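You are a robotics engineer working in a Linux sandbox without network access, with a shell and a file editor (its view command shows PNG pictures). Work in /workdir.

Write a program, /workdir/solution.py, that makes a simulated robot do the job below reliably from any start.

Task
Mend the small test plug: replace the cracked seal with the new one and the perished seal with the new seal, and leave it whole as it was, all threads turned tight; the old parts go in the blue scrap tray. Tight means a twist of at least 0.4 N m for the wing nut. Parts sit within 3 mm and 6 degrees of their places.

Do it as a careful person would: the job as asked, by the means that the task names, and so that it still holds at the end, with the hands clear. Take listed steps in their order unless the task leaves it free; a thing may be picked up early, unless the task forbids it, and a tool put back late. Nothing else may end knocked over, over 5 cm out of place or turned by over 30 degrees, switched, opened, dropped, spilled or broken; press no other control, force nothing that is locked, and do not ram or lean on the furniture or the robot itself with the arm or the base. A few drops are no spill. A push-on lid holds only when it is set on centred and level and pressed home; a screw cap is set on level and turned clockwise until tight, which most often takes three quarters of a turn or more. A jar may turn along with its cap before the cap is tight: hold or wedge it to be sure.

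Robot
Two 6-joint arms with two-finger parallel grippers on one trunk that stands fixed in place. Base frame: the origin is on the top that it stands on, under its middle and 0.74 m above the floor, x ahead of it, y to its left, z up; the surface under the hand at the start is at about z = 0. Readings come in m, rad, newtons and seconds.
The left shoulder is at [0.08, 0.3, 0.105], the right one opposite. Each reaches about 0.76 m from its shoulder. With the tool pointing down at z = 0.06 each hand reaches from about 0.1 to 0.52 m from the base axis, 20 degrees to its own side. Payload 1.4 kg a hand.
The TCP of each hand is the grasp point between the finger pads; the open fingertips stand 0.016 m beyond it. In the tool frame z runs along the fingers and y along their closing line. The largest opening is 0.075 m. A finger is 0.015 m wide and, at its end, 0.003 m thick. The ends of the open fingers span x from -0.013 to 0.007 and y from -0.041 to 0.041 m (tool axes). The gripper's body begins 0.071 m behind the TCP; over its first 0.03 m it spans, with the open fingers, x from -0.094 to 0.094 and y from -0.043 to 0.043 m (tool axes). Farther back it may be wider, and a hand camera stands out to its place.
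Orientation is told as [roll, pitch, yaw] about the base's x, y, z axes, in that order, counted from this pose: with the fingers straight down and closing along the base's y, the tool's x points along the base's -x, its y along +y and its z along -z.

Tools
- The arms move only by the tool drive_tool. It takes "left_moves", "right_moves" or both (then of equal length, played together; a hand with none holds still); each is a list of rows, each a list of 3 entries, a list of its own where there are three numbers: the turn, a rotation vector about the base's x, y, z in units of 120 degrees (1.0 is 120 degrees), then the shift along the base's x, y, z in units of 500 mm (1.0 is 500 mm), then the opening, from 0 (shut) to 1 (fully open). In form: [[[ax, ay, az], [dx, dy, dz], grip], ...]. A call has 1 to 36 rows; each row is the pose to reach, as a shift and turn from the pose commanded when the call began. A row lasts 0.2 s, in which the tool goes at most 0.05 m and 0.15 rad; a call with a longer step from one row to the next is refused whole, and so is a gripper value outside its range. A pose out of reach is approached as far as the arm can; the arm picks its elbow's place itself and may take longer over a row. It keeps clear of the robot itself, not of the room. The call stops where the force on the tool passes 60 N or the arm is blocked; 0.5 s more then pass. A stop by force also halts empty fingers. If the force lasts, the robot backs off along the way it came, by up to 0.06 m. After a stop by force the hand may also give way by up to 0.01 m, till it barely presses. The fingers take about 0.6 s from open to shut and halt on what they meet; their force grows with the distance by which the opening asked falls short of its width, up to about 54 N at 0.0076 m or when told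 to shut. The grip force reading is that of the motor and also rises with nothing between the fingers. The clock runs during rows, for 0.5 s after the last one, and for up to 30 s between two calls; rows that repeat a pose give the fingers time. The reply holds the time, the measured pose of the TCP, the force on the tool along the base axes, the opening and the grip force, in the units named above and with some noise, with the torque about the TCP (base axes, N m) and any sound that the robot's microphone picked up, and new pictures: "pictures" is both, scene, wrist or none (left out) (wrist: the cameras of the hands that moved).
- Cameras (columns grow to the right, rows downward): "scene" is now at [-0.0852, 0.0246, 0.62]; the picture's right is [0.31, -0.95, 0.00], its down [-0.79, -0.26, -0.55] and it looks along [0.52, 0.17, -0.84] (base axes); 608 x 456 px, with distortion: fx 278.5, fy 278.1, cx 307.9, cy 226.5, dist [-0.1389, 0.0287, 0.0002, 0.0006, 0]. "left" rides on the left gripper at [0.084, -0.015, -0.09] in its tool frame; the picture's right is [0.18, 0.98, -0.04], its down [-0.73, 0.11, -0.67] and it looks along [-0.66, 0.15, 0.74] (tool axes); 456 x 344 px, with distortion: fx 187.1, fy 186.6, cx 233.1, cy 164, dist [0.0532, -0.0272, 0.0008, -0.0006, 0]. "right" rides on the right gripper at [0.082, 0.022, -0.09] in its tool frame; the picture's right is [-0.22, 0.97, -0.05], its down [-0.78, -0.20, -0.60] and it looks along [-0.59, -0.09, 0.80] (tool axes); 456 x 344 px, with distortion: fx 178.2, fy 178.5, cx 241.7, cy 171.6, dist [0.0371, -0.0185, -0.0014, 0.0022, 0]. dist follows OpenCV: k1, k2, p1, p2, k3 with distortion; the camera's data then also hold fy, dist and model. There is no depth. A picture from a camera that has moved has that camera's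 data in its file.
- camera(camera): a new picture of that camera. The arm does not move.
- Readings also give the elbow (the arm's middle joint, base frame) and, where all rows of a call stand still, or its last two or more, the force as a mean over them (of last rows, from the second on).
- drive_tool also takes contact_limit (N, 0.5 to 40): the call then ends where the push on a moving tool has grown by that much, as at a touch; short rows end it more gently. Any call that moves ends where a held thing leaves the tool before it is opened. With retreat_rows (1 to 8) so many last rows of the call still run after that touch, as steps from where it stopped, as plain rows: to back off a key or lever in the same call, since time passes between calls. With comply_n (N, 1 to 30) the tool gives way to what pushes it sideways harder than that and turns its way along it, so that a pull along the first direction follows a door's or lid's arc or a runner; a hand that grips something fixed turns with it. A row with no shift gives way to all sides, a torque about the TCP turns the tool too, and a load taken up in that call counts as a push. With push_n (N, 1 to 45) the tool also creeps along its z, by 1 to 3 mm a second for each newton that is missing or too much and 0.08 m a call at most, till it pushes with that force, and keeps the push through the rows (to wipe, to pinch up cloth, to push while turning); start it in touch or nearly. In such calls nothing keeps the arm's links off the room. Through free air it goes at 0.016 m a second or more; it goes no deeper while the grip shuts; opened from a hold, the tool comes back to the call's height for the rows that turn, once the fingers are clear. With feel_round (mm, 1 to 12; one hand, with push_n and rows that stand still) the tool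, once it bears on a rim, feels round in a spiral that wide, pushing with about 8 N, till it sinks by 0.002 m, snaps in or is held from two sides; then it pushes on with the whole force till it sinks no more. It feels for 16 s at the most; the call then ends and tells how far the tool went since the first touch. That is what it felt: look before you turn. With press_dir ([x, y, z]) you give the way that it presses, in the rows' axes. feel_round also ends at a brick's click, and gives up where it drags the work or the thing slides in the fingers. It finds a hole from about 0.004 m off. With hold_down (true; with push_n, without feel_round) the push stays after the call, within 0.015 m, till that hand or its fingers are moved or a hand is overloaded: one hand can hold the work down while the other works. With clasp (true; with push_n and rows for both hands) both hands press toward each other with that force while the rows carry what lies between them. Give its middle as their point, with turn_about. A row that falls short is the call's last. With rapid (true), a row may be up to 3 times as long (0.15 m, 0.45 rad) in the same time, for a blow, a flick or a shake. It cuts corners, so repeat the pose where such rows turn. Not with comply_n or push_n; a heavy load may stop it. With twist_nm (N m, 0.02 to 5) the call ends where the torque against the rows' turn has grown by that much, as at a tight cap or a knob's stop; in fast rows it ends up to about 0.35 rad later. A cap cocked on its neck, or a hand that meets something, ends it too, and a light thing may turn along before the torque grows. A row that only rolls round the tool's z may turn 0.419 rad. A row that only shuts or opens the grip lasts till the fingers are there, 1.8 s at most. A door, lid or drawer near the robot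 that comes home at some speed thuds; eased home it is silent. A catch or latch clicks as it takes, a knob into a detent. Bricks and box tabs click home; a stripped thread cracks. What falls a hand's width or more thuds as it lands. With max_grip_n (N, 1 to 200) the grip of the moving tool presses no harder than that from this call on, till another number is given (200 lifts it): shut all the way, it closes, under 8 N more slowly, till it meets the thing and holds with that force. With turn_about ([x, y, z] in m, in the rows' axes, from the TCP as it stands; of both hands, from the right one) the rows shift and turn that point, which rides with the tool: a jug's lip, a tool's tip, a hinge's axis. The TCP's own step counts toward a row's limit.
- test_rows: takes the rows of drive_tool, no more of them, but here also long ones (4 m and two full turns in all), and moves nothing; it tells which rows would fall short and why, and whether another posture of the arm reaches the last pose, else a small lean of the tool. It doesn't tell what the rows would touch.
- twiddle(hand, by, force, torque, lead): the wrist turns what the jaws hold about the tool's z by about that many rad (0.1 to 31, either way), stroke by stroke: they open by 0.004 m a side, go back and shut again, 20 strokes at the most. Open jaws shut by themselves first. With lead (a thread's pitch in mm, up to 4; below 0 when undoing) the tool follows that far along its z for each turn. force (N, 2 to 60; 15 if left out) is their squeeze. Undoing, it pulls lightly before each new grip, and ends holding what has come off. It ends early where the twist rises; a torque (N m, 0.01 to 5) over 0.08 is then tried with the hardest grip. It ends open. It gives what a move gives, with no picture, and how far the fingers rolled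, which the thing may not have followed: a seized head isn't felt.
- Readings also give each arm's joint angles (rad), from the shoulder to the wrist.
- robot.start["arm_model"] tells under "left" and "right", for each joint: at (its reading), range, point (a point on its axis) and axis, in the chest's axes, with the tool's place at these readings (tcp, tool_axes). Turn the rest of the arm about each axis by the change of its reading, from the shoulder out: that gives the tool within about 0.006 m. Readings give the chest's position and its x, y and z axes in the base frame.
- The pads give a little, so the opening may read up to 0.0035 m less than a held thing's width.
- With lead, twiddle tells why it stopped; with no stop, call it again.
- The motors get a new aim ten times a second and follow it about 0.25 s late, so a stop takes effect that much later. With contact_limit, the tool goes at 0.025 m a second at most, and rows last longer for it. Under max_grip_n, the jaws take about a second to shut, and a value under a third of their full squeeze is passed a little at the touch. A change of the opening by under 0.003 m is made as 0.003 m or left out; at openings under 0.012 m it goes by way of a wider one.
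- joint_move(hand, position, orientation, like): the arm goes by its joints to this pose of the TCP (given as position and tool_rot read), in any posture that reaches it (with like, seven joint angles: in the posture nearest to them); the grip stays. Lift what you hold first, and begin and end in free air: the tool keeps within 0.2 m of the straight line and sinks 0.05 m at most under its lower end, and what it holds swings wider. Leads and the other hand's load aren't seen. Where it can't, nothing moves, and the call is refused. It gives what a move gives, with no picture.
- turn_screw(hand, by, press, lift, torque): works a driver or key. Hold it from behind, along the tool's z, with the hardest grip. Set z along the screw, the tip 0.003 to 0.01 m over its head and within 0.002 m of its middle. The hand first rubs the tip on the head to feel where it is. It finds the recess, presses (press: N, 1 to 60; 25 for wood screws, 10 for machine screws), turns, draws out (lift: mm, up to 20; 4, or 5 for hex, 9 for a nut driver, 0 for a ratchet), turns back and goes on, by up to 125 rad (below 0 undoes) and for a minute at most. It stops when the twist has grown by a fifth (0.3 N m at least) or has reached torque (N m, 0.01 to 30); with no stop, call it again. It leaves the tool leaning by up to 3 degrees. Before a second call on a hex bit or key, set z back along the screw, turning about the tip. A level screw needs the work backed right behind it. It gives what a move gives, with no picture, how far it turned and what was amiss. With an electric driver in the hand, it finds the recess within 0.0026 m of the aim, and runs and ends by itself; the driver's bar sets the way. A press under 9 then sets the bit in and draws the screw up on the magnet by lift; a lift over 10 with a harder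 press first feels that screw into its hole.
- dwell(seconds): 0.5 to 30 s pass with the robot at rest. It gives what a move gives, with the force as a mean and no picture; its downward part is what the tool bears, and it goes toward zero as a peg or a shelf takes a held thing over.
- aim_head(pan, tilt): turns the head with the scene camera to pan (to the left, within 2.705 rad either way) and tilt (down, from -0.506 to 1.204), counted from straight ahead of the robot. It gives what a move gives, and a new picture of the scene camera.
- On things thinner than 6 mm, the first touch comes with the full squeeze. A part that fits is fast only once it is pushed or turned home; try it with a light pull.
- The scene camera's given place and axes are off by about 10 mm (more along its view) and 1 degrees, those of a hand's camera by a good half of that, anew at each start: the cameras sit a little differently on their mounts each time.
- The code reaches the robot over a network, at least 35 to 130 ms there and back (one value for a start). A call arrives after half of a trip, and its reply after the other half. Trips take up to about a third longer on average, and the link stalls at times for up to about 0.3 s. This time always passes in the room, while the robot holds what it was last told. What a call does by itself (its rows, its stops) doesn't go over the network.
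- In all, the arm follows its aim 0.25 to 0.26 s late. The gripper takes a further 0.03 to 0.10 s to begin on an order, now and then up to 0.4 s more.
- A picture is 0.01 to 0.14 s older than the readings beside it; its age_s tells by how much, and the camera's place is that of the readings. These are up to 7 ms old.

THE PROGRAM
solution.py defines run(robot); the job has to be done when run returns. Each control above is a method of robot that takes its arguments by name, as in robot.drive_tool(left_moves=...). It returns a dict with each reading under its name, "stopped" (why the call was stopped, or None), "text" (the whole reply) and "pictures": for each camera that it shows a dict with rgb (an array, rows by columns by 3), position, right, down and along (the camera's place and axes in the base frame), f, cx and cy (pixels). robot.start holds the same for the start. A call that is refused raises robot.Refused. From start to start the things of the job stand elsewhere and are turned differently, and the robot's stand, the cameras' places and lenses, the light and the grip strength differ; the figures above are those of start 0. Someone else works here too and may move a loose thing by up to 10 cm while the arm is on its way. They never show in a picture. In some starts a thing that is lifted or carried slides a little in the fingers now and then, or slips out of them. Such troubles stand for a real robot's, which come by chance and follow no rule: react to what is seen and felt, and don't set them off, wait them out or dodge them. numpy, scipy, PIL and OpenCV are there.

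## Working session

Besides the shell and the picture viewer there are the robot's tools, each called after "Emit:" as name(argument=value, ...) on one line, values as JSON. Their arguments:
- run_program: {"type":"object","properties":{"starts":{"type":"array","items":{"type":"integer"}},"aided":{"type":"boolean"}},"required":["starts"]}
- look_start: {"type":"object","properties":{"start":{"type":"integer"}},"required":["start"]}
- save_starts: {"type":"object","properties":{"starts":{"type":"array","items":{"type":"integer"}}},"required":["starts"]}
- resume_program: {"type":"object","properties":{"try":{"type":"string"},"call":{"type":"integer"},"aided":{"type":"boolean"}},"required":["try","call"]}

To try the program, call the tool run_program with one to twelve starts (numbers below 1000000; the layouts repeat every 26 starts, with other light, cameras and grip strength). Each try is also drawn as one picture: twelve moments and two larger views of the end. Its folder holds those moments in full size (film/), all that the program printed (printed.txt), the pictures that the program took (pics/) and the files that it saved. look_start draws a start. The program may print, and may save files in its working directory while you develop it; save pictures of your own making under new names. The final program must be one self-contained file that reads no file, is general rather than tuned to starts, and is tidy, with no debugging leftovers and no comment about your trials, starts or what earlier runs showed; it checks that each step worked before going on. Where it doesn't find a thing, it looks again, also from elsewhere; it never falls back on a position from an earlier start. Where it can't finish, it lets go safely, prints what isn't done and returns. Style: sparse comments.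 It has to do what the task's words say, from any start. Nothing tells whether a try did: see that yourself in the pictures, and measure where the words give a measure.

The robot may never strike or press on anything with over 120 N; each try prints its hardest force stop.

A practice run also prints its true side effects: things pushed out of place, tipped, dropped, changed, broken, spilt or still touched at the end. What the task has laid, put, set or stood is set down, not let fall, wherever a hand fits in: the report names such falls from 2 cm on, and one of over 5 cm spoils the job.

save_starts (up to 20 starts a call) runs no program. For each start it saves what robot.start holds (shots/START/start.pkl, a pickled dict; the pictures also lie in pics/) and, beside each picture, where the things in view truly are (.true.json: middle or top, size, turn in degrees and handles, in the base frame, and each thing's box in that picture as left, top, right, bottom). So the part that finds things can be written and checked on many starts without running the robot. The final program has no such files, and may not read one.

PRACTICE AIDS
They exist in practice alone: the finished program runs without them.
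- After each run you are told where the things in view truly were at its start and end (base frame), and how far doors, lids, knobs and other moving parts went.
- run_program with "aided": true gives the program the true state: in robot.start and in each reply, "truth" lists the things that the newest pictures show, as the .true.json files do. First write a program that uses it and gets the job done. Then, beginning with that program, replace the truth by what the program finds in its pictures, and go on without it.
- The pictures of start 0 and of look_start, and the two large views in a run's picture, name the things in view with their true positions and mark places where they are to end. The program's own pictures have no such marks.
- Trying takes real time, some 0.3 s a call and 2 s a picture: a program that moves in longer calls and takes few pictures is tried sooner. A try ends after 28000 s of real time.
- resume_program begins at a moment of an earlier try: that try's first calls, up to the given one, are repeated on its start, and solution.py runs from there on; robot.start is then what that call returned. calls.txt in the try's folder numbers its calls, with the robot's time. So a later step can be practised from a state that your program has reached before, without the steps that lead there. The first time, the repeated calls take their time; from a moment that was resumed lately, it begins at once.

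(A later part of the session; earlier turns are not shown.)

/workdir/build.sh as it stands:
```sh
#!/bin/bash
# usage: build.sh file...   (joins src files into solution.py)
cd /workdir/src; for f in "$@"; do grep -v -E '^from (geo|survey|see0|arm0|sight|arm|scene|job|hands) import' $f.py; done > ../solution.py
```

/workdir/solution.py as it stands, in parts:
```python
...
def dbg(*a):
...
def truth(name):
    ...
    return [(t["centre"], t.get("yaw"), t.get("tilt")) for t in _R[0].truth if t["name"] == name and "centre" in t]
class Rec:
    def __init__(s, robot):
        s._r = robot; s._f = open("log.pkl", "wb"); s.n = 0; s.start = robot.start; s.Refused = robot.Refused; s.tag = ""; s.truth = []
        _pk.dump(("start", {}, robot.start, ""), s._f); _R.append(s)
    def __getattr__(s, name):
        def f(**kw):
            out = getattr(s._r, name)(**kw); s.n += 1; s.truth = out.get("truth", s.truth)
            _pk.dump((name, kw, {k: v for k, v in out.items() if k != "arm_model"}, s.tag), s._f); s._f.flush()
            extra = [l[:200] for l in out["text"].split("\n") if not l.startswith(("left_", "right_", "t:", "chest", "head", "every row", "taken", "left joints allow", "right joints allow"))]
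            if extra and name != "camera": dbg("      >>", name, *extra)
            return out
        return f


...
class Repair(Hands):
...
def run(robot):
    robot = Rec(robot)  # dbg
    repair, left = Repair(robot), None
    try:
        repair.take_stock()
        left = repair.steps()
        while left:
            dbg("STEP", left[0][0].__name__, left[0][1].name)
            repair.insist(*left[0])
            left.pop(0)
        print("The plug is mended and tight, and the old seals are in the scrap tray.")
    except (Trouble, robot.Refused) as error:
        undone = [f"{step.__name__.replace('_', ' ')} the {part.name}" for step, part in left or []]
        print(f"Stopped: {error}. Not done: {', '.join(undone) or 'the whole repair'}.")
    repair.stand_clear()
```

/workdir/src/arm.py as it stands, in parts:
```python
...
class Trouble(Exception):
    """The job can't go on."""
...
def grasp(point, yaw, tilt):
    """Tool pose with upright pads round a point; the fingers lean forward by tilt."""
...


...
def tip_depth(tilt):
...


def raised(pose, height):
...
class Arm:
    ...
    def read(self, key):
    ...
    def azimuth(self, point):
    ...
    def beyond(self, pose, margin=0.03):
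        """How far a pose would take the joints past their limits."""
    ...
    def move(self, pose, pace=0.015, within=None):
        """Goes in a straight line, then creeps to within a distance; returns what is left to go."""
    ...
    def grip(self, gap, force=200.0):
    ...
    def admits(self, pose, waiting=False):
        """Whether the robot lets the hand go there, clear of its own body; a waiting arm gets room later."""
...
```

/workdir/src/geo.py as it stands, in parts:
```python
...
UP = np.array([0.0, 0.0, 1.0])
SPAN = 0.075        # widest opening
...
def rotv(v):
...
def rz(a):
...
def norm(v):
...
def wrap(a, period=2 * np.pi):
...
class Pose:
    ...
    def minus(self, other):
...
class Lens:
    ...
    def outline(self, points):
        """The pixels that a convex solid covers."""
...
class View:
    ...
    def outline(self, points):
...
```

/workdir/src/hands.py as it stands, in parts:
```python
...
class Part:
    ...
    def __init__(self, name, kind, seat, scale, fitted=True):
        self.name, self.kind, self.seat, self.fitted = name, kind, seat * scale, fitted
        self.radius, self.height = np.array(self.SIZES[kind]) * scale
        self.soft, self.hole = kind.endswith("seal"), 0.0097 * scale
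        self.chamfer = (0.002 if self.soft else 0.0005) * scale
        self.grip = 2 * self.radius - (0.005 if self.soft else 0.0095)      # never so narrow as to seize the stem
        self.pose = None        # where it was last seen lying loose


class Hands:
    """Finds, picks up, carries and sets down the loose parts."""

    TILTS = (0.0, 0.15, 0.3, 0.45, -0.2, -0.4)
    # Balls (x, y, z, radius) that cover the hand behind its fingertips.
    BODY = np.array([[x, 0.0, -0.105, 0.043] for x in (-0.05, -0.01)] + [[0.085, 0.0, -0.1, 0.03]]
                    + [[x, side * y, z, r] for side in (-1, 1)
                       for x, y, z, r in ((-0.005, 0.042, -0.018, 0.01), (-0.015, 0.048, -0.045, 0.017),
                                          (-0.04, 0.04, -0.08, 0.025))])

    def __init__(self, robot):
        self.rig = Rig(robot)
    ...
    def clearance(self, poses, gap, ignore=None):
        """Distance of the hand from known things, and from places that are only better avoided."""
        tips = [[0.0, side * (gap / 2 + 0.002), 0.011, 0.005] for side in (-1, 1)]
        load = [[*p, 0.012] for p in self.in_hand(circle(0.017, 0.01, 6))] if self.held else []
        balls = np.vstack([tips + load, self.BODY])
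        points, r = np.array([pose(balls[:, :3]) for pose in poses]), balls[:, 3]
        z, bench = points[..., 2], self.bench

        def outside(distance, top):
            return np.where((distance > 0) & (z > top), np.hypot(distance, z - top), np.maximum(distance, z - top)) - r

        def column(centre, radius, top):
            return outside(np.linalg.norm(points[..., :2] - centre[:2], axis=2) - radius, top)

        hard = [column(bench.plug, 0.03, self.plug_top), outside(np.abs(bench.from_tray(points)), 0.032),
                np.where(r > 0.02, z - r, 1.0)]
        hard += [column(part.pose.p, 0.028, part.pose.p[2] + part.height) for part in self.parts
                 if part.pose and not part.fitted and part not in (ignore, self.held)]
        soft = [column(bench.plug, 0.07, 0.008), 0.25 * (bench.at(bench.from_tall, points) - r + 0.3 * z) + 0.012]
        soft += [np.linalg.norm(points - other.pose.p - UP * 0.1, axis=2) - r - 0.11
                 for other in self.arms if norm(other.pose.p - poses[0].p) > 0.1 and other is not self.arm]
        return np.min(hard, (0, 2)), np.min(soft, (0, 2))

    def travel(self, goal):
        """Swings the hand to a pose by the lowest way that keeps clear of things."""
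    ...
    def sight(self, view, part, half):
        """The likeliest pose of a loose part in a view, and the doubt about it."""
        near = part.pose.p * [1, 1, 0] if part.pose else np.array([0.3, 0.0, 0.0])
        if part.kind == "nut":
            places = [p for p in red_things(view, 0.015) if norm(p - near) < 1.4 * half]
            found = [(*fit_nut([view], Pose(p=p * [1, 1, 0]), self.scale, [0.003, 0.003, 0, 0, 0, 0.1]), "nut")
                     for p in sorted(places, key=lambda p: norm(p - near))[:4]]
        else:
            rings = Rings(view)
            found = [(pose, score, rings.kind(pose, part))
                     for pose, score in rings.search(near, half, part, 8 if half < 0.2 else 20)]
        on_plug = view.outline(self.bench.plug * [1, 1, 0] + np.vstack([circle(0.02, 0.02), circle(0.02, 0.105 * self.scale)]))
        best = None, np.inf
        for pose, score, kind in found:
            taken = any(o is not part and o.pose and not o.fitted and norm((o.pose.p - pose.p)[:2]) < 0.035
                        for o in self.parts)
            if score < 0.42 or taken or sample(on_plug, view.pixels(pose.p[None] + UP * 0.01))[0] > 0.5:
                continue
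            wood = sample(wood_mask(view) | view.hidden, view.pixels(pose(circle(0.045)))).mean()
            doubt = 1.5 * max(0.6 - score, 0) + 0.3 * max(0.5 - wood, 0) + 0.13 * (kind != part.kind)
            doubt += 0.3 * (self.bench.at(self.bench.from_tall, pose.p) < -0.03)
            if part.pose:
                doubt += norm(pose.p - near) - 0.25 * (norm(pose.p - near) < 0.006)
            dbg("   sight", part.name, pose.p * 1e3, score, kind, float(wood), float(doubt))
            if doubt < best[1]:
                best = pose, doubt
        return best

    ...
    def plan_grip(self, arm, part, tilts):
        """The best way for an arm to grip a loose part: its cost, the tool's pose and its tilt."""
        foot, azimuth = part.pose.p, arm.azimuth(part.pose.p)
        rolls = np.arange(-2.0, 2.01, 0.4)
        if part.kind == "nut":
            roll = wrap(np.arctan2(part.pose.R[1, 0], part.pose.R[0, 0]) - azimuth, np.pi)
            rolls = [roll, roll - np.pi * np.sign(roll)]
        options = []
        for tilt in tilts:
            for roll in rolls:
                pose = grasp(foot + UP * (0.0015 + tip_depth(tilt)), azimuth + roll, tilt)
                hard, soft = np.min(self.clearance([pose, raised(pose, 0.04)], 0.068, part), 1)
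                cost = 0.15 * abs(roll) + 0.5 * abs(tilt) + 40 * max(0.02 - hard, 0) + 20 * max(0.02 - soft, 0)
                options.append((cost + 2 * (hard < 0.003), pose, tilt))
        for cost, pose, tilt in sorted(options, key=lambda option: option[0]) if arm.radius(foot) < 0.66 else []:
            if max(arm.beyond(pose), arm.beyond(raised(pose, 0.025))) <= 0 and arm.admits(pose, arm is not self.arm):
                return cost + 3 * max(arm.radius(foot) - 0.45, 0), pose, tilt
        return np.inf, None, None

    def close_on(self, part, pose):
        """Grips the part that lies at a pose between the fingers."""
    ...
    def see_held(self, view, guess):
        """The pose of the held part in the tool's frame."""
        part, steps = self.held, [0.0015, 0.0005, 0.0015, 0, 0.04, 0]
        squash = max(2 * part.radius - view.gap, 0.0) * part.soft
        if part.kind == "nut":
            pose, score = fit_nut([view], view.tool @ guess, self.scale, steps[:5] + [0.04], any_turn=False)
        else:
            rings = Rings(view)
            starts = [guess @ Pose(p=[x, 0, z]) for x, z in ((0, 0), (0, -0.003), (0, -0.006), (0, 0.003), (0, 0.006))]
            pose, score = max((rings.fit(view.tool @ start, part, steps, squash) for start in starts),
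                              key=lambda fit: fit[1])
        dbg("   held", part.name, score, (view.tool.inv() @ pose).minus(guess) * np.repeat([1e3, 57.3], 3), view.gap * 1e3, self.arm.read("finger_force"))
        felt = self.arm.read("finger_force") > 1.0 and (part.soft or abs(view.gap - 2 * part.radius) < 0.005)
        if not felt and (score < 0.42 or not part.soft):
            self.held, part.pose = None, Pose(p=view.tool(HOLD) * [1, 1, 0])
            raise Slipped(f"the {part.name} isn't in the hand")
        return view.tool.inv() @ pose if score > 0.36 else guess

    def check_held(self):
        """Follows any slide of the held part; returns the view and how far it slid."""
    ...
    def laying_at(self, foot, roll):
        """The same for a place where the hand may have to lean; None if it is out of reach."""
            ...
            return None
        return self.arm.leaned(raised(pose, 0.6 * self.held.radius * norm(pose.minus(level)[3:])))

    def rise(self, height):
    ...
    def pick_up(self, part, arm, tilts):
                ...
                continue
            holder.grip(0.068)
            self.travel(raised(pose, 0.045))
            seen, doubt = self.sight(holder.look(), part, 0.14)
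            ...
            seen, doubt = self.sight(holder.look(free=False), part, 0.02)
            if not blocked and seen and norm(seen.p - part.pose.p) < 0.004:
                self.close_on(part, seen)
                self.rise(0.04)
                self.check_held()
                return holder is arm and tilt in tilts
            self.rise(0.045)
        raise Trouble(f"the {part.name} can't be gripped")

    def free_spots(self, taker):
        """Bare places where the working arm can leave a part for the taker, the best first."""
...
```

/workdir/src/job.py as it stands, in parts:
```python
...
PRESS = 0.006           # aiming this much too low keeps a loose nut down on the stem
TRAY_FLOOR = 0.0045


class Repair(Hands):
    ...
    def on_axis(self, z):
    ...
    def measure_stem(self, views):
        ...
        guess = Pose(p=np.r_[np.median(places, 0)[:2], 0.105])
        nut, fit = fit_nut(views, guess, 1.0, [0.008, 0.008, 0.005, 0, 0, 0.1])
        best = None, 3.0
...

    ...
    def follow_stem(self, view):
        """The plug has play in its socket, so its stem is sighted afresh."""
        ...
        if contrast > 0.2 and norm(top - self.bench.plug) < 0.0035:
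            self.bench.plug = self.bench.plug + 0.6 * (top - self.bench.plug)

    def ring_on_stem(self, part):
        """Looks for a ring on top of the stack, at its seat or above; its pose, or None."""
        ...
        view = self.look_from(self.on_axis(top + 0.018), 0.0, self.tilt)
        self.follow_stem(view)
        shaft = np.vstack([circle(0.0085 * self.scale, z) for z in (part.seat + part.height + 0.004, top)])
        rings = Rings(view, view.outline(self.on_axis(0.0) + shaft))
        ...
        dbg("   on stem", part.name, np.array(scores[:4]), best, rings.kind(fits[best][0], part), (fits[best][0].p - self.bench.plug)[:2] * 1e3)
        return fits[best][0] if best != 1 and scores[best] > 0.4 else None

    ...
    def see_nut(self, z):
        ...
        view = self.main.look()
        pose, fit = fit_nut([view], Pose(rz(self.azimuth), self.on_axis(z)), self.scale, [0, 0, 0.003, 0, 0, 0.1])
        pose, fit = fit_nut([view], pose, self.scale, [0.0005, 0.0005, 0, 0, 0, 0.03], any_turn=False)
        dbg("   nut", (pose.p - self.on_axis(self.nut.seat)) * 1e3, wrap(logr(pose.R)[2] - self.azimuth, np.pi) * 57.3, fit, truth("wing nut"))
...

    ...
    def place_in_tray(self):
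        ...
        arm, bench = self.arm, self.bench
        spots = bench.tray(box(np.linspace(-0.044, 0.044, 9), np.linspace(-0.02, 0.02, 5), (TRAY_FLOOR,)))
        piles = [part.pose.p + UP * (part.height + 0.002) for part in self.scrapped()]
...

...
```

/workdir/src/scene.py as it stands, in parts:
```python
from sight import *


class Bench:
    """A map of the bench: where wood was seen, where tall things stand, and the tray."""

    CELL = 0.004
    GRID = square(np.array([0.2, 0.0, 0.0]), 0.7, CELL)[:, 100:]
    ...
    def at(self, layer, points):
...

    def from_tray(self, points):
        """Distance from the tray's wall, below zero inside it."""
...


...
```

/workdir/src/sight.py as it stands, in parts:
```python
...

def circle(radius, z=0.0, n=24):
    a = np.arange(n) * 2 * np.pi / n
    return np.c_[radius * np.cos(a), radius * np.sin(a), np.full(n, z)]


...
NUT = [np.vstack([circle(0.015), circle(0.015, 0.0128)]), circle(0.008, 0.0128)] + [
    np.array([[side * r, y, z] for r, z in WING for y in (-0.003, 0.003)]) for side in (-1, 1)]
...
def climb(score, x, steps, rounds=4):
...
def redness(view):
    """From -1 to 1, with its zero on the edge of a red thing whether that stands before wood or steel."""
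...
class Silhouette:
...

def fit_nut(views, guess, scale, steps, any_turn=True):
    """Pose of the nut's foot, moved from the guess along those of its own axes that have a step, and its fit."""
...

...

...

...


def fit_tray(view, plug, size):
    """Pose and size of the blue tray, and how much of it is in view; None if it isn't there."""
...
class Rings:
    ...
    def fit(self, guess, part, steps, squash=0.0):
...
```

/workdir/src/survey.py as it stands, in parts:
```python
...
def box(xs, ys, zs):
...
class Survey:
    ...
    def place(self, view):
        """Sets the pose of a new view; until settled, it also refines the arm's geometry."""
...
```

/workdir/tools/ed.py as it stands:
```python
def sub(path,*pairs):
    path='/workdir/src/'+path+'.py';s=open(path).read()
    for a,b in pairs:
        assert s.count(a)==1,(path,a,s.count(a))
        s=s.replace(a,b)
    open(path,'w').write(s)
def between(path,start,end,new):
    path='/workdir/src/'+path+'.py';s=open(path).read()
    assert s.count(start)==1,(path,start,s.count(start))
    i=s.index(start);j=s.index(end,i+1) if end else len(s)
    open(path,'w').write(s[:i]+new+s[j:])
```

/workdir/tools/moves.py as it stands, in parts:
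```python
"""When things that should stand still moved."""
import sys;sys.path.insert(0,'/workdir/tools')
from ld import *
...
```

View /workdir/view/a.png

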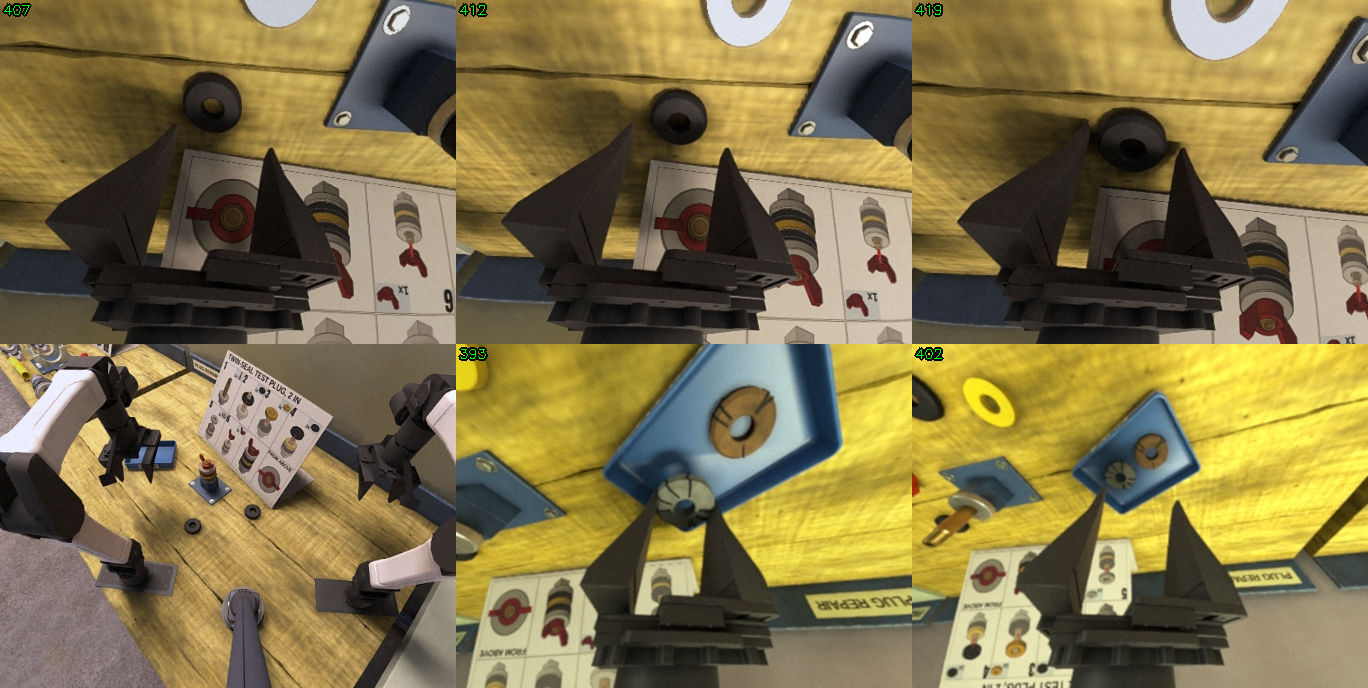

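```bash
cd /workdir && cat > /tmp/e.py <<'EOF'
import sys; sys.path.insert(0,'/workdir/tools')
from ed import *
sub('hands',
("""        soft = [column(bench.plug, 0.07, 0.008), 0.25 * (bench.at(bench.from_tall, points) - r + 0.3 * z) + 0.012]
""","""        tall = bench.at(bench.from_tall, points) - r + 0.3 * z - 0.005
        soft = [column(bench.plug, 0.07, 0.008), np.maximum(tall, 0.15 * tall - 0.01)]
"""),
("raised(pose, 0.6 * self.held.radius * norm(pose.minus(level)[3:]))","raised(pose, self.held.radius * norm(pose.minus(level)[3:]))"),
("TILTS = (0.0, 0.15, 0.3, 0.45, -0.2, -0.4)","TILTS = (0.0, 0.15, 0.3, 0.45, 0.57, -0.2, -0.4, -0.57)"),
("""            found = [(*fit_nut([view], Pose(p=p * [1, 1, 0]), self.scale, [0.003, 0.003, 0, 0, 0, 0.1]), "nut")
""","""            found = [(*fit_loose_nut(view, self.bench.floor(p), self.scale), "nut")
"""),
("        near = part.pose.p * [1, 1, 0] if part.pose else np.array([0.3, 0.0, 0.0])\n",
 "        near = self.bench.floor(part.pose.p if part.pose else np.array([0.3, 0.0]))\n"),
("""                doubt += norm(pose.p - near) - 0.25 * (norm(pose.p - near) < 0.006)
""","""                moved = norm((pose.p - near)[:2])
                doubt += moved - 0.25 * (moved < 0.006)
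"""),
("""            if not blocked and seen and norm(seen.p - part.pose.p) < 0.004:
                self.close_on(part, seen)
                self.rise(0.04)
                self.check_held()
                return holder is arm and tilt in tilts
            self.rise(0.045)
        raise Trouble(f"the {part.name} can't be gripped")
""","""            if blocked or not seen or norm(seen.p - part.pose.p) > 0.005:
                self.rise(0.045)
            elif part.toppled:
                self.stand_up(part, tilt)
            else:
                self.close_on(part, seen)
                self.rise(0.04)
                self.check_held()
                on_wood = min(norm((seen.p - self.bench.plug)[:2]) - 0.08, self.bench.from_tray(seen.p)) > 0
                return holder is arm and tilt in tilts and on_wood
        raise Trouble(f"the {part.name} can't be gripped")

    def stand_up(self, nut, tilt):
        \"\"\"Takes a toppled nut by its wing tips and tips it so far that it settles on its foot.\"\"\"
        arm, end = self.arm, -0.85 * np.sign(tilt)
        arm.grip(0.05 * self.scale, 20.0)
        self.rise(0.05)
        lean = TOPPLED - abs(end - tilt)
        height = (0.024 * np.cos(lean) + 0.015 * np.sin(lean)) * self.scale + 0.001
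        nut.pose = None
        for spot in self.free_spots(arm):
            for roll in (0.0, 1.5, -1.5):
                pose = grasp(spot + UP * height, arm.azimuth(spot) + roll, end)
                clear = self.clearance([pose], SPAN)[0][0] > 0.003
                if clear and max(arm.beyond(pose), arm.beyond(raised(pose, 0.04))) <= 0 and arm.admits(pose):
                    nut.pose = Pose(p=spot)
                    self.travel(raised(pose, 0.04))
                    arm.move(pose, 0.006, within=0.0015)
                    arm.grip(SPAN)
                    self.rise(0.04)
                    return
        raise Trouble("there is no room to stand the wing nut up")
"""),
("""        self.pose = None        # where it was last seen lying loose
""","""        self.pose = None        # where it was last seen lying loose

    @property
    def toppled(self):
        return self.pose.R[2, 2] < 0
"""),
("""            holder.grip(0.068)
""","""            holder.grip(SPAN if part.toppled else 0.068)
"""),
)
between('hands','        foot, azimuth = part.pose.p, arm.azimuth(part.pose.p)\n','        for cost, pose, tilt in sorted(options','''        foot, azimuth, R = part.pose.p, arm.azimuth(part.pose.p), part.pose.R
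        ways = [(tilt, roll) for tilt in tilts for roll in np.arange(-2.0, 2.01, 0.4)]
        if part.toppled:
            foot, roll = self.bench.floor(part.pose(UP * 0.023)), np.arctan2(R[1, 2], R[0, 2]) - azimuth
            ways = [(-0.55, wrap(roll)), (0.55, wrap(roll + np.pi))]
        elif part.kind == "nut":
            roll = wrap(np.arctan2(R[1, 0], R[0, 0]) - azimuth, np.pi)
            ways = [(tilt, roll - turn) for tilt in tilts for turn in (0.0, np.pi * np.sign(roll))]
        options = []
        for tilt, roll in ways:
            pose = grasp(foot + UP * (0.0015 + tip_depth(tilt)), azimuth + roll, tilt)
            hard, soft = np.min(self.clearance([pose, raised(pose, 0.04)], 0.068, part), 1)
            cost = 0.15 * abs(roll) + 0.5 * abs(tilt) + 40 * max(0.02 - hard, 0) + 20 * max(0.02 - soft, 0)
            options.append((cost + 2 * (hard < 0.003), pose, tilt))
''')
between('sight','def fit_nut(','def fit_tray(','''def fit_nut(views, guess, scale, steps, turns=(0.0,), lie=Pose()):
    """Pose of the nut's foot, moved from the guess along those of its axes that have a step, and its fit."""
    bounds = guess(UP * 0.015) + box(*[(-1, 1)] * 3) * (0.04 + 3 * max(steps[:3]))
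    outlines = [Silhouette(view, redness(view), bounds) for view in views]

    def posed(x):
        return guess @ Pose(rotv([x[3], x[4], 0.0]) @ rz(x[5]), x[:3]) @ lie

    def match(x):
        solids = [posed(x)(solid * scale) for solid in NUT]
        return sum(outline.match(solids, fills=(1, 0, 1, 1)) for outline in outlines)

    start = max((np.r_[np.zeros(5), turn] for turn in turns), key=lambda x: match(x)[0])
    x, score = climb(lambda x: match(x)[0], start, steps, 5)
    return posed(x), score / max(match(x)[1], sum(np.maximum(outline.evidence, 0).sum() for outline in outlines))


def fit_loose_nut(view, place, scale):
    """The same for a nut that stands or lies near a place."""
    steps, lie = [0.003, 0.003, 0, 0, 0, 0.1], Pose(rotv([-TOPPLED, 0.0, 0.0]), np.array([0, -0.01, 0.0194]) * scale)
    standing = fit_nut([view], Pose(p=place), scale, steps, HALF_TURN)
    if standing[1] > 0.75:
        return standing
    lying = [fit_nut([view], Pose(rz(turn), place), scale, steps, HALF_TURN / 2, lie) for turn in np.arange(4) * np.pi / 2]
    return max([standing] + lying, key=lambda fit: fit[1])


''')
sub('sight',("\n\ndef circle(","\nTOPPLED = np.radians(122.5)     # tilt of the nut as it lies on its side\nHALF_TURN = np.arange(-1.5, 1.6, 0.2)\n\n\ndef circle("))
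import re
for f in ('job','hands'):
    p=f'/workdir/src/{f}.py';s=open(p).read();s=s.replace(", any_turn=False)",")");open(p,'w').write(s)
sub('job',("[0.008, 0.008, 0.005, 0, 0, 0.1])","[0.008, 0.008, 0.005, 0, 0, 0.1], HALF_TURN)"),
("        pose, fit = fit_nut([view], Pose(rz(self.azimuth), self.on_axis(z)), self.scale, [0, 0, 0.003, 0, 0, 0.1])\n",
 "        pose, fit = fit_nut([view], Pose(p=self.on_axis(z)), self.scale, [0, 0, 0.003, 0, 0, 0.1], HALF_TURN)\n"),
("TRAY_FLOOR = 0.0045\n",""),
("np.linspace(-0.02, 0.02, 5), (TRAY_FLOOR,))","np.linspace(-0.02, 0.02, 5), (TRAY_FLOOR + 0.0015,))"),
("""        return fits[best][0] if best != 1""","""        if scores[best] < 0.35 and not sighted:
            raise Trouble("the plug no longer stands in its socket")
        return fits[best][0] if best != 1"""),
("        self.follow_stem(view)\n","        sighted = self.follow_stem(view)\n"),
("""            self.bench.plug = self.bench.plug + 0.6 * (top - self.bench.plug)
""","""            self.bench.plug = self.bench.plug + 0.6 * (top - self.bench.plug)
        return contrast > 0.12
"""),
)
sub('scene',("from sight import *\n\n\n","from sight import *\n\n\nTRAY_FLOOR = 0.0045\n\n\n"),
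("    def from_tray(self, points):",'''    def floor(self, point):
        """The point straight under a place, on the bench, in the tray or on the plug's base plate."""
        raised_floor = self.from_tray(np.r_[point[:2], 0.0]) < 0 or norm(point[:2] - self.plug[:2]) < 0.06
        return np.r_[point[:2], TRAY_FLOOR * raised_floor]

    def from_tray(self, points):'''))
EOF
python3 /tmp/e.py; sed -n 1,12p src/sight.py; grep -n "fit_nut" src/*.py | grep -v "^src/\(see0\|loc0\|e[0-9]\)"
```

```text
from survey import *


STEM = 0.123        # all sizes of the plug scale with the measured height of its stem
WING = np.array([[0.0145, 0.0015], [0.0288, 0.0175], [0.0283, 0.0305], [0.021, 0.0317], [0.0112, 0.012]])

TOPPLED = np.radians(122.5)     # tilt of the nut as it lies on its side
HALF_TURN = np.arange(-1.5, 1.6, 0.2)


def circle(radius, z=0.0, n=24):
    a = np.arange(n) * 2 * np.pi / n
src/hands.py:245:            pose, score = fit_nut([view], view.tool @ guess, self.scale, steps[:5] + [0.04])
src/job.py:49:        nut, fit = fit_nut(views, guess, 1.0, [0.008, 0.008, 0.005, 0, 0, 0.1], HALF_TURN)
src/job.py:146:        pose, fit = fit_nut([view], Pose(p=self.on_axis(z)), self.scale, [0, 0, 0.003, 0, 0, 0.1], HALF_TURN)
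src/job.py:147:        pose, fit = fit_nut([view], pose, self.scale, [0.0005, 0.0005, 0, 0, 0, 0.03])
src/sight.py:132:def fit_nut(views, guess, scale, steps, turns=(0.0,), lie=Pose()):
src/sight.py:152:    standing = fit_nut([view], Pose(p=place), scale, steps, HALF_TURN)
src/sight.py:155:    lying = [fit_nut([view], Pose(rz(turn), place), scale, steps, HALF_TURN / 2, lie) for turn in np.arange(4) * np.pi / 2]
```

```bash
cd /workdir && python3 - <<'EOF'
import sys; sys.path.insert(0,'/workdir/tools')
from ed import *
sub('sight',("[0.0112, 0.012]])\n\nTOPPLED","[0.0112, 0.012]])\nTOPPLED"))
sub('job',("    repair, left = Repair(robot), None\n","    repair, left = Repair(robot), None\n    robot.job = repair  # dbg\n"))
sub('dev',("class Rec:\n","""DROP_RATE = 0.0
class Rec:
    job = None
    def inject(s, kw):
        job = s.job
        if not job or not job.held or DROP_RATE == 0: return None
        key = job.arm.name + "_moves"; rows = kw[key]; part = job.held
        if not hasattr(s.__class__, "rng"): s.__class__.rng = np.random.default_rng(int(s.start["pictures"]["scene"]["rgb"].sum())); s.__class__.drops = []
        from_plug = norm((job.arm.pose.p - job.bench.plug)[:2])
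        topple = part.kind == "nut" and from_plug > 0.12 and 0.04 < job.arm.pose.p[2] < 0.07 and "topple" not in s.drops
        if not topple and (len(rows) < 4 or s.drops.count(part.name) > 1 or s.rng.random() > DROP_RATE * min(len(rows), 16) / 16): return None
        g, z = rows[0][2], [0, 0, 0]
        if topple:
            s.drops.append("topple")
            axis = rz(job.arm.azimuth(job.arm.pose.p) + s.rng.uniform(-0.8, 0.8)) @ [0, -1.15 / 2.094, 0]
            out = [[(axis * i / 9).tolist(), [0, 0, 0.012 * i], g] for i in range(1, 10)]
            s._r.drive_tool(**{key: out + [out[-1][:2] + [1.0]] * 3 + [r[:2] + [1.0] for r in out[::-1]] + [[z, z, 1.0]]})
        else:
            s.drops.append(part.name)
            s._r.drive_tool(**{key: rows[:s.rng.integers(1, len(rows) + 1)]})
            s._r.drive_tool(**{key: [[z, z, min(g + 0.2, 1)]]})
        out = dict(s._r.drive_tool(**{key: [[z, z, g]] * 2}))
        out["stopped"] = "the held thing left the tool"; s.truth = out.get("truth", s.truth)
        dbg("DROP", part.name, "topple" * int(topple), out[job.arm.name + "_position"], truth(part.name))
        return out
"""),
("            out = getattr(s._r, name)(**kw); s.n += 1;","            out = (name == \"drive_tool\" and s.inject(kw)) or getattr(s._r, name)(**kw); s.n += 1;"))
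EOF
cat > mk.sh <<'EOF'
./build.sh geo dev survey sight scene arm hands job
sed -i "s/^DROP_RATE = .*/DROP_RATE = ${1:-0.0}/" solution.py
python3 -c "import ast;ast.parse(open('/workdir/solution.py').read())"
EOF
bash mk.sh 0.3
```

```text
(no output)
```

Emit:
run_program(starts=[18,20,21,22], aided=true)

```text
start 18: the program ran to its end; ended at 1208 s after 1046 calls; force stops 0; side effects: none; picture: runs/020_start18/film.png
truly, at the start (base frame, m): new seal middle [0.299, -0.01, -0.002]; yellow spacer middle [0.392, 0.216, 0.067], turned -139.0 degrees; new seal middle [0.34, 0.066, -0.002]; pressure plate middle [0.392, 0.216, 0.089], turned -139.0 degrees; wing nut middle [0.392, 0.216, 0.109], turned -139.0 degrees; cracked seal middle [0.392, 0.216, 0.056]; perished seal middle [0.392, 0.216, 0.078]; blue scrap tray inside top [0.56, 0.314, -0.004], turned -162.0 degrees; test plug body middle [0.392, 0.216, 0.066], turned -139.0 degrees; blue scrap tray middle [0.56, 0.314, 0.007], turned -162.0 degrees; leaflet middle [0.619, 0.02, 0.127], turned -145.0 degrees
truly, at the end (base frame, m): new seal middle [0.393, 0.216, 0.078]; yellow spacer middle [0.392, 0.217, 0.067], turned -80.0 degrees; new seal middle [0.393, 0.216, 0.056]; pressure plate middle [0.392, 0.217, 0.089], turned -96.0 degrees; wing nut middle [0.308, 0.317, 0.007], turned 5.0 degrees; cracked seal middle [0.589, 0.336, 0.002]; perished seal middle [0.523, 0.304, 0.002]; blue scrap tray inside top [0.56, 0.314, -0.004], turned -162.0 degrees; test plug body middle [0.392, 0.216, 0.066], turned -139.0 degrees; blue scrap tray middle [0.56, 0.314, 0.007], turned -162.0 degrees; leaflet middle [0.619, 0.02, 0.127], turned -145.0 degrees
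Stopped: the wing nut caught on the stem. Not done: put on the wing nut, tighten the wing nut.

start 20: the program ran to its end; ended at 878 s after 765 calls; force stops 0; side effects: none; picture: runs/020_start20/film.png
truly, at the start (base frame, m): new seal middle [0.347, -0.214, -0.002]; yellow spacer middle [0.34, -0.037, 0.074], turned -44.0 degrees; new seal middle [0.454, -0.064, -0.002]; pressure plate middle [0.34, -0.037, 0.097], turned -44.0 degrees; wing nut middle [0.34, -0.037, 0.12], turned -44.0 degrees; cracked seal middle [0.34, -0.036, 0.062]; perished seal middle [0.34, -0.036, 0.086]; blue scrap tray inside top [0.258, 0.166, -0.005], turned -34.0 degrees; blue scrap tray middle [0.258, 0.166, 0.005], turned -34.0 degrees; test plug body middle [0.34, -0.037, 0.073], turned -44.0 degrees; leaflet middle [0.573, 0.175, 0.133], turned -45.0 degrees
truly, at the end (base frame, m): new seal middle [0.34, -0.036, 0.062]; yellow spacer middle [0.339, -0.036, 0.074], turned -20.0 degrees; new seal middle [0.341, -0.034, 0.086]; pressure plate middle [0.34, -0.036, 0.099], turned -16.0 degrees; wing nut middle [0.34, -0.147, 0.008], turned -116.0 degrees; cracked seal middle [0.285, 0.145, 0.002]; perished seal middle [0.231, 0.183, 0.002]; blue scrap tray inside top [0.258, 0.166, -0.005], turned -34.0 degrees; blue scrap tray middle [0.258, 0.166, 0.005], turned -34.0 degrees; test plug body middle [0.34, -0.036, 0.073], turned -44.0 degrees; leaflet middle [0.573, 0.175, 0.133], turned -45.0 degrees
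Stopped: the wing nut can't be gripped. Not done: put on the wing nut, tighten the wing nut.

start 21: the program ran to its end; ended at 1208 s after 838 calls; force stops 0; side effects: none; picture: runs/020_start21/film.png
truly, at the start (base frame, m): new seal middle [0.226, 0.249, 0.003]; yellow spacer middle [0.338, 0.228, 0.078], turned -137.0 degrees; new seal middle [0.464, 0.243, 0.003]; pressure plate middle [0.338, 0.228, 0.102], turned -137.0 degrees; wing nut middle [0.338, 0.228, 0.124], turned -137.0 degrees; cracked seal middle [0.339, 0.228, 0.066]; perished seal middle [0.339, 0.228, 0.09]; blue scrap tray inside top [0.555, 0.395, 0.0], turned -151.0 degrees; test plug body middle [0.338, 0.228, 0.077], turned -137.0 degrees; blue scrap tray middle [0.555, 0.395, 0.011], turned -151.0 degrees; leaflet middle [0.599, 0.07, 0.135], turned -136.0 degrees
truly, at the end (base frame, m): new seal middle [0.336, 0.229, 0.09]; yellow spacer middle [0.338, 0.228, 0.078], turned -142.0 degrees; new seal middle [0.337, 0.228, 0.066]; pressure plate middle [0.338, 0.228, 0.102], turned -127.0 degrees; wing nut middle [0.338, 0.228, 0.124], turned 126.0 degrees; cracked seal middle [0.582, 0.418, 0.007]; perished seal middle [0.528, 0.381, 0.007]; blue scrap tray inside top [0.555, 0.395, 0.0], turned -151.0 degrees; test plug body middle [0.338, 0.228, 0.077], turned -139.0 degrees; blue scrap tray middle [0.555, 0.395, 0.011], turned -151.0 degrees; leaflet middle [0.618, 0.055, 0.135], turned -135.0 degrees
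The plug is mended and tight, and the old seals are in the scrap tray.

start 22: the program ran to its end; ended at 771 s after 649 calls; force stops 0; side effects: tp old1 was dropped, not set down; picture: runs/020_start22/film.png
truly, at the start (base frame, m): new seal middle [0.288, -0.132, 0.0]; yellow spacer middle [0.388, -0.072, 0.068], turned -85.0 degrees; new seal middle [0.488, -0.142, 0.0]; pressure plate middle [0.388, -0.072, 0.089], turned -85.0 degrees; wing nut middle [0.388, -0.072, 0.109], turned -85.0 degrees; cracked seal middle [0.389, -0.072, 0.057]; perished seal middle [0.389, -0.072, 0.078]; blue scrap tray inside top [0.275, 0.121, -0.001], turned -84.0 degrees; test plug body middle [0.388, -0.072, 0.067], turned -85.0 degrees; blue scrap tray middle [0.275, 0.121, 0.01], turned -84.0 degrees; leaflet middle [0.61, 0.073, 0.121], turned -86.0 degrees
truly, at the end (base frame, m): new seal middle [0.39, -0.072, 0.057]; yellow spacer middle [0.388, -0.072, 0.068], turned -14.0 degrees; new seal middle [0.387, -0.072, 0.079]; pressure plate middle [0.388, -0.073, 0.09], turned -31.0 degrees; wing nut middle [0.461, -0.234, 0.008], turned 80.0 degrees; cracked seal middle [0.291, 0.161, 0.005]; perished seal middle [0.273, 0.094, 0.005]; blue scrap tray inside top [0.275, 0.121, -0.001], turned -84.0 degrees; blue scrap tray middle [0.275, 0.121, 0.01], turned -84.0 degrees; test plug body middle [0.388, -0.072, 0.067], turned -85.0 degrees; leaflet middle [0.61, 0.073, 0.121], turned -86.0 degrees
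Stopped: the wing nut is out of reach. Not done: put on the wing nut, tighten the wing nut.
```

```bash
cd /workdir; for s in 18 20 21 22; do echo == $s; grep -E "SLIP|DROP|STEP put_on wing|pick wing" runs/020_start$s/trace.txt | sed 's/  */ /g' | cut -c1-130 | head -32; done; python3 tools/moves.py 020_start21
```

```text
== 18
190 DROP wing nut topple [0.348, 0.3467, 0.0522] [([0.393, 0.378, 0.003], -171.0, 121)]
192 SLIPPED the wing nut isn't in the hand [([0.393, 0.378, 0.003], -171.0, 121)]
228 DROP pressure plate [0.3041, 0.3219, 0.0278] [([0.303, 0.32, -0.004], -78.0, 0)]
229 SLIPPED the held thing left the tool [([0.303, 0.32, -0.004], -78.0, 0)]
231 SLIPPED the pressure plate isn't in the hand [([0.303, 0.32, -0.004], -78.0, 0)]
338 DROP cracked seal [0.3907, 0.2097, 0.0916] [([0.391, 0.217, 0.056], None, None)]
339 SLIPPED the held thing left the tool [([0.391, 0.217, 0.056], None, None)]
342 SLIPPED the cracked seal isn't in the hand [([0.391, 0.217, 0.056], None, None)]
363 DROP cracked seal [0.3927, 0.2082, 0.1288] [([0.393, 0.215, 0.056], None, None)]
364 SLIPPED the held thing left the tool [([0.393, 0.215, 0.056], None, None)]
367 SLIPPED the cracked seal isn't in the hand [([0.393, 0.215, 0.056], None, None)]
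426 DROP lower new seal [0.3365, 0.0488, 0.0276] [([0.299, -0.01, -0.002], None, None), ([0.338, 0.068, -0.002], None, None)]
427 SLIPPED the held thing left the tool [([0.299, -0.01, -0.002], None, None), ([0.338, 0.068, -0.002], None, None)]
429 SLIPPED the lower new seal isn't in the hand [([0.299, -0.01, -0.002], None, None), ([0.338, 0.068, -0.002], None, None)]
604 DROP pressure plate [0.2908, 0.3216, 0.0598] [([0.291, 0.319, -0.004], -78.0, 0)]
605 SLIPPED the held thing left the tool [([0.291, 0.319, -0.004], -78.0, 0)]
607 SLIPPED the pressure plate isn't in the hand [([0.291, 0.319, -0.004], -78.0, 0)]
665 SLIPPED the pressure plate caught on the stem [([0.391, 0.216, 0.1], -96.0, 2)]
716 STEP put_on wing nut
717 pick wing nut left [373.87 361.4 18.96] 0.505 -0.55 1.452
734 pick wing nut left [280. 312. 0.] 0.008 0.0 -0.054
739 pick wing nut left [245.05 308.59 0. ] 0.209 0.0 1.391
764 SLIPPED the wing nut caught on the stem [([0.395, 0.216, 0.129], -16.0, 10)]
768 DROP wing nut [0.3057, 0.3143, 0.0437] [([0.327, 0.313, 0.007], 3.0, 0)]
769 SLIPPED the held thing left the tool [([0.327, 0.313, 0.007], 3.0, 0)]
771 SLIPPED the wing nut isn't in the hand [([0.327, 0.313, 0.007], 3.0, 0)]
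785 pick wing nut left [305.46 308.89 0. ] 0.59 0.0 0.014
800 DROP wing nut [0.3316, 0.3127, 0.1127] [([0.337, 0.312, 0.007], 3.0, 0)]
801 SLIPPED the held thing left the tool [([0.337, 0.312, 0.007], 3.0, 0)]
803 SLIPPED the wing nut isn't in the hand [([0.337, 0.312, 0.007], 3.0, 0)]
816 pick wing nut left [314.99 307.69 0. ] 0.896 0.0 0.02
845 SLIPPED the wing nut caught on the stem [([0.393, 0.216, 0.128], -17.0, 9)]
== 20
209 DROP wing nut [0.2577, -0.1396, 0.199] [([0.274, -0.154, 0.008], 23.0, 0)]
210 SLIPPED the held thing left the tool [([0.274, -0.154, 0.008], 23.0, 0)]
212 SLIPPED the wing nut isn't in the hand [([0.274, -0.154, 0.008], 23.0, 0)]
604 STEP put_on wing nut
605 pick wing nut right [ 277.14 -152.71 0. ] 0.089 0.12 -0.197
618 DROP wing nut topple [0.275, -0.1577, 0.0476] [([0.34, -0.147, 0.008], -116.0, 0)]
620 SLIPPED the wing nut isn't in the hand [([0.34, -0.147, 0.008], -116.0, 0)]
633 pick wing nut right [ 342.97 -145.47 0. ] 0.705 0.12 0.653
645 pick wing nut right [ 342.94 -145.06 0. ] 0.689 0.12 0.62
658 pick wing nut right [ 343.02 -144.86 0. ] 0.69 0.12 0.614
671 pick wing nut right [ 343.07 -144.83 0. ] 0.691 0.12 0.614
684 pick wing nut right [ 342.91 -144.77 0. ] 0.707 0.12 0.626
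697 pick wing nut right [ 342.88 -145.2 0. ] 0.691 0.12 0.627
710 pick wing nut right [ 342.89 -145.05 0. ] 0.684 0.12 0.614
723 pick wing nut right [ 342.88 -145.05 0. ] 0.684 0.12 0.614
736 pick wing nut right [ 342.82 -145.03 0. ] 0.698 0.12 0.626
749 pick wing nut right [ 343.07 -144.97 0. ] 0.685 0.12 0.614
== 21
223 DROP wing nut topple [0.2863, 0.0976, 0.057] [([0.392, 0.055, 0.013], -172.0, 0)]
225 SLIPPED the wing nut isn't in the hand [([0.392, 0.055, 0.013], -172.0, 0)]
258 DROP pressure plate [0.2825, 0.0985, 0.0237] [([0.286, 0.107, 0.002], -148.0, 0)]
259 SLIPPED the held thing left the tool [([0.286, 0.107, 0.002], -148.0, 0)]
261 SLIPPED the pressure plate isn't in the hand [([0.286, 0.107, 0.002], -148.0, 0)]
340 DROP yellow spacer [0.3389, 0.2266, 0.1074] [([0.338, 0.228, 0.079], -115.0, 0)]
341 SLIPPED the held thing left the tool [([0.338, 0.228, 0.079], -115.0, 0)]
344 SLIPPED the yellow spacer isn't in the hand [([0.338, 0.228, 0.079], -115.0, 0)]
370 DROP yellow spacer [0.3774, 0.3065, 0.2033] [([0.394, 0.305, 0.002], -122.0, 0)]
371 SLIPPED the held thing left the tool [([0.394, 0.305, 0.002], -122.0, 0)]
373 SLIPPED the yellow spacer isn't in the hand [([0.394, 0.305, 0.002], -122.0, 0)]
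424 DROP cracked seal [0.5759, 0.4191, 0.0728] [([0.582, 0.418, 0.007], None, None)]
425 SLIPPED the held thing left the tool [([0.582, 0.418, 0.007], None, None)]
427 SLIPPED the cracked seal isn't in the hand [([0.582, 0.418, 0.007], None, None)]
616 STEP put_on wing nut
617 pick wing nut left [383.38 54.85 0. ] 0.243 0.0 0.786
630 pick wing nut left [382.6 55.42 0. ] 0.245 0.0 0.799
656 DROP wing nut [0.3397, 0.2252, 0.139] [([0.338, 0.229, 0.139], 80.0, 0)]
== 22
257 DROP wing nut topple [0.366, -0.1983, 0.0565] [([0.461, -0.234, 0.008], 80.0, 90)]
259 SLIPPED the wing nut isn't in the hand [([0.461, -0.234, 0.008], 80.0, 90)]
292 DROP pressure plate [0.3655, -0.1973, 0.1016] [([0.363, -0.202, -0.001], -48.0, 0)]
293 SLIPPED the held thing left the tool [([0.363, -0.202, -0.001], -48.0, 0)]
295 SLIPPED the pressure plate isn't in the hand [([0.363, -0.202, -0.001], -48.0, 0)]
352 DROP perished seal [0.2637, 0.1023, 0.1376] [([0.273, 0.094, 0.005], None, None)]
353 SLIPPED the held thing left the tool [([0.273, 0.094, 0.005], None, None)]
355 SLIPPED the perished seal isn't in the hand [([0.273, 0.094, 0.005], None, None)]
518 DROP lower new seal [0.3834, -0.0642, 0.0932] [([0.39, -0.071, 0.057], None, None), ([0.488, -0.142, 0.0], None, None)]
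519 SLIPPED the held thing left the tool [([0.39, -0.071, 0.057], None, None), ([0.488, -0.142, 0.0], None, None)]
522 SLIPPED the lower new seal isn't in the hand [([0.39, -0.071, 0.057], None, None), ([0.488, -0.142, 0.0], None, None)]
552 DROP yellow spacer [0.3858, -0.0647, 0.126] [([0.388, -0.073, 0.068], -15.0, 0)]
553 SLIPPED the held thing left the tool [([0.388, -0.073, 0.068], -15.0, 0)]
556 SLIPPED the yellow spacer isn't in the hand [([0.388, -0.073, 0.068], -15.0, 0)]
634 STEP put_on wing nut
635 pick wing nut right [ 457.72 -227.75 18.37] 0.293 0.55 -0.125
020_start21 621 622 leaflet [ 6. -5.  0.] drive_tool 2 [0.3868, 0.0519, 0.0447] [-0.03, -0.009, 0.115] 0.068 ['put_on wing nut']
020_start21 622 623 leaflet [ 7. -6.  0.] drive_tool 3 [0.3886, 0.0511, 0.0255] [-0.037, -0.016, 0.117] 0.068 ['put_on wing nut']
020_start21 623 624 leaflet [ 2. -1.  0.] drive_tool 1 [0.3889, 0.051, 0.0214] [-0.031, -0.012, 0.122] 0.0677 ['put_on wing nut']
020_start21 625 626 leaflet [ 2. -1.  0.] drive_tool 1 [0.3896, 0.0507, 0.0201] [-0.033, -0.014, 0.122] 0.0677 ['put_on wing nut']
020_start21 641 642 leaflet [ 2. -2.  0.] drive_tool 2 [0.3901, 0.0498, 0.0129] [-0.028, -0.013, 0.105] 0.0309 ['put_on wing nut']
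```

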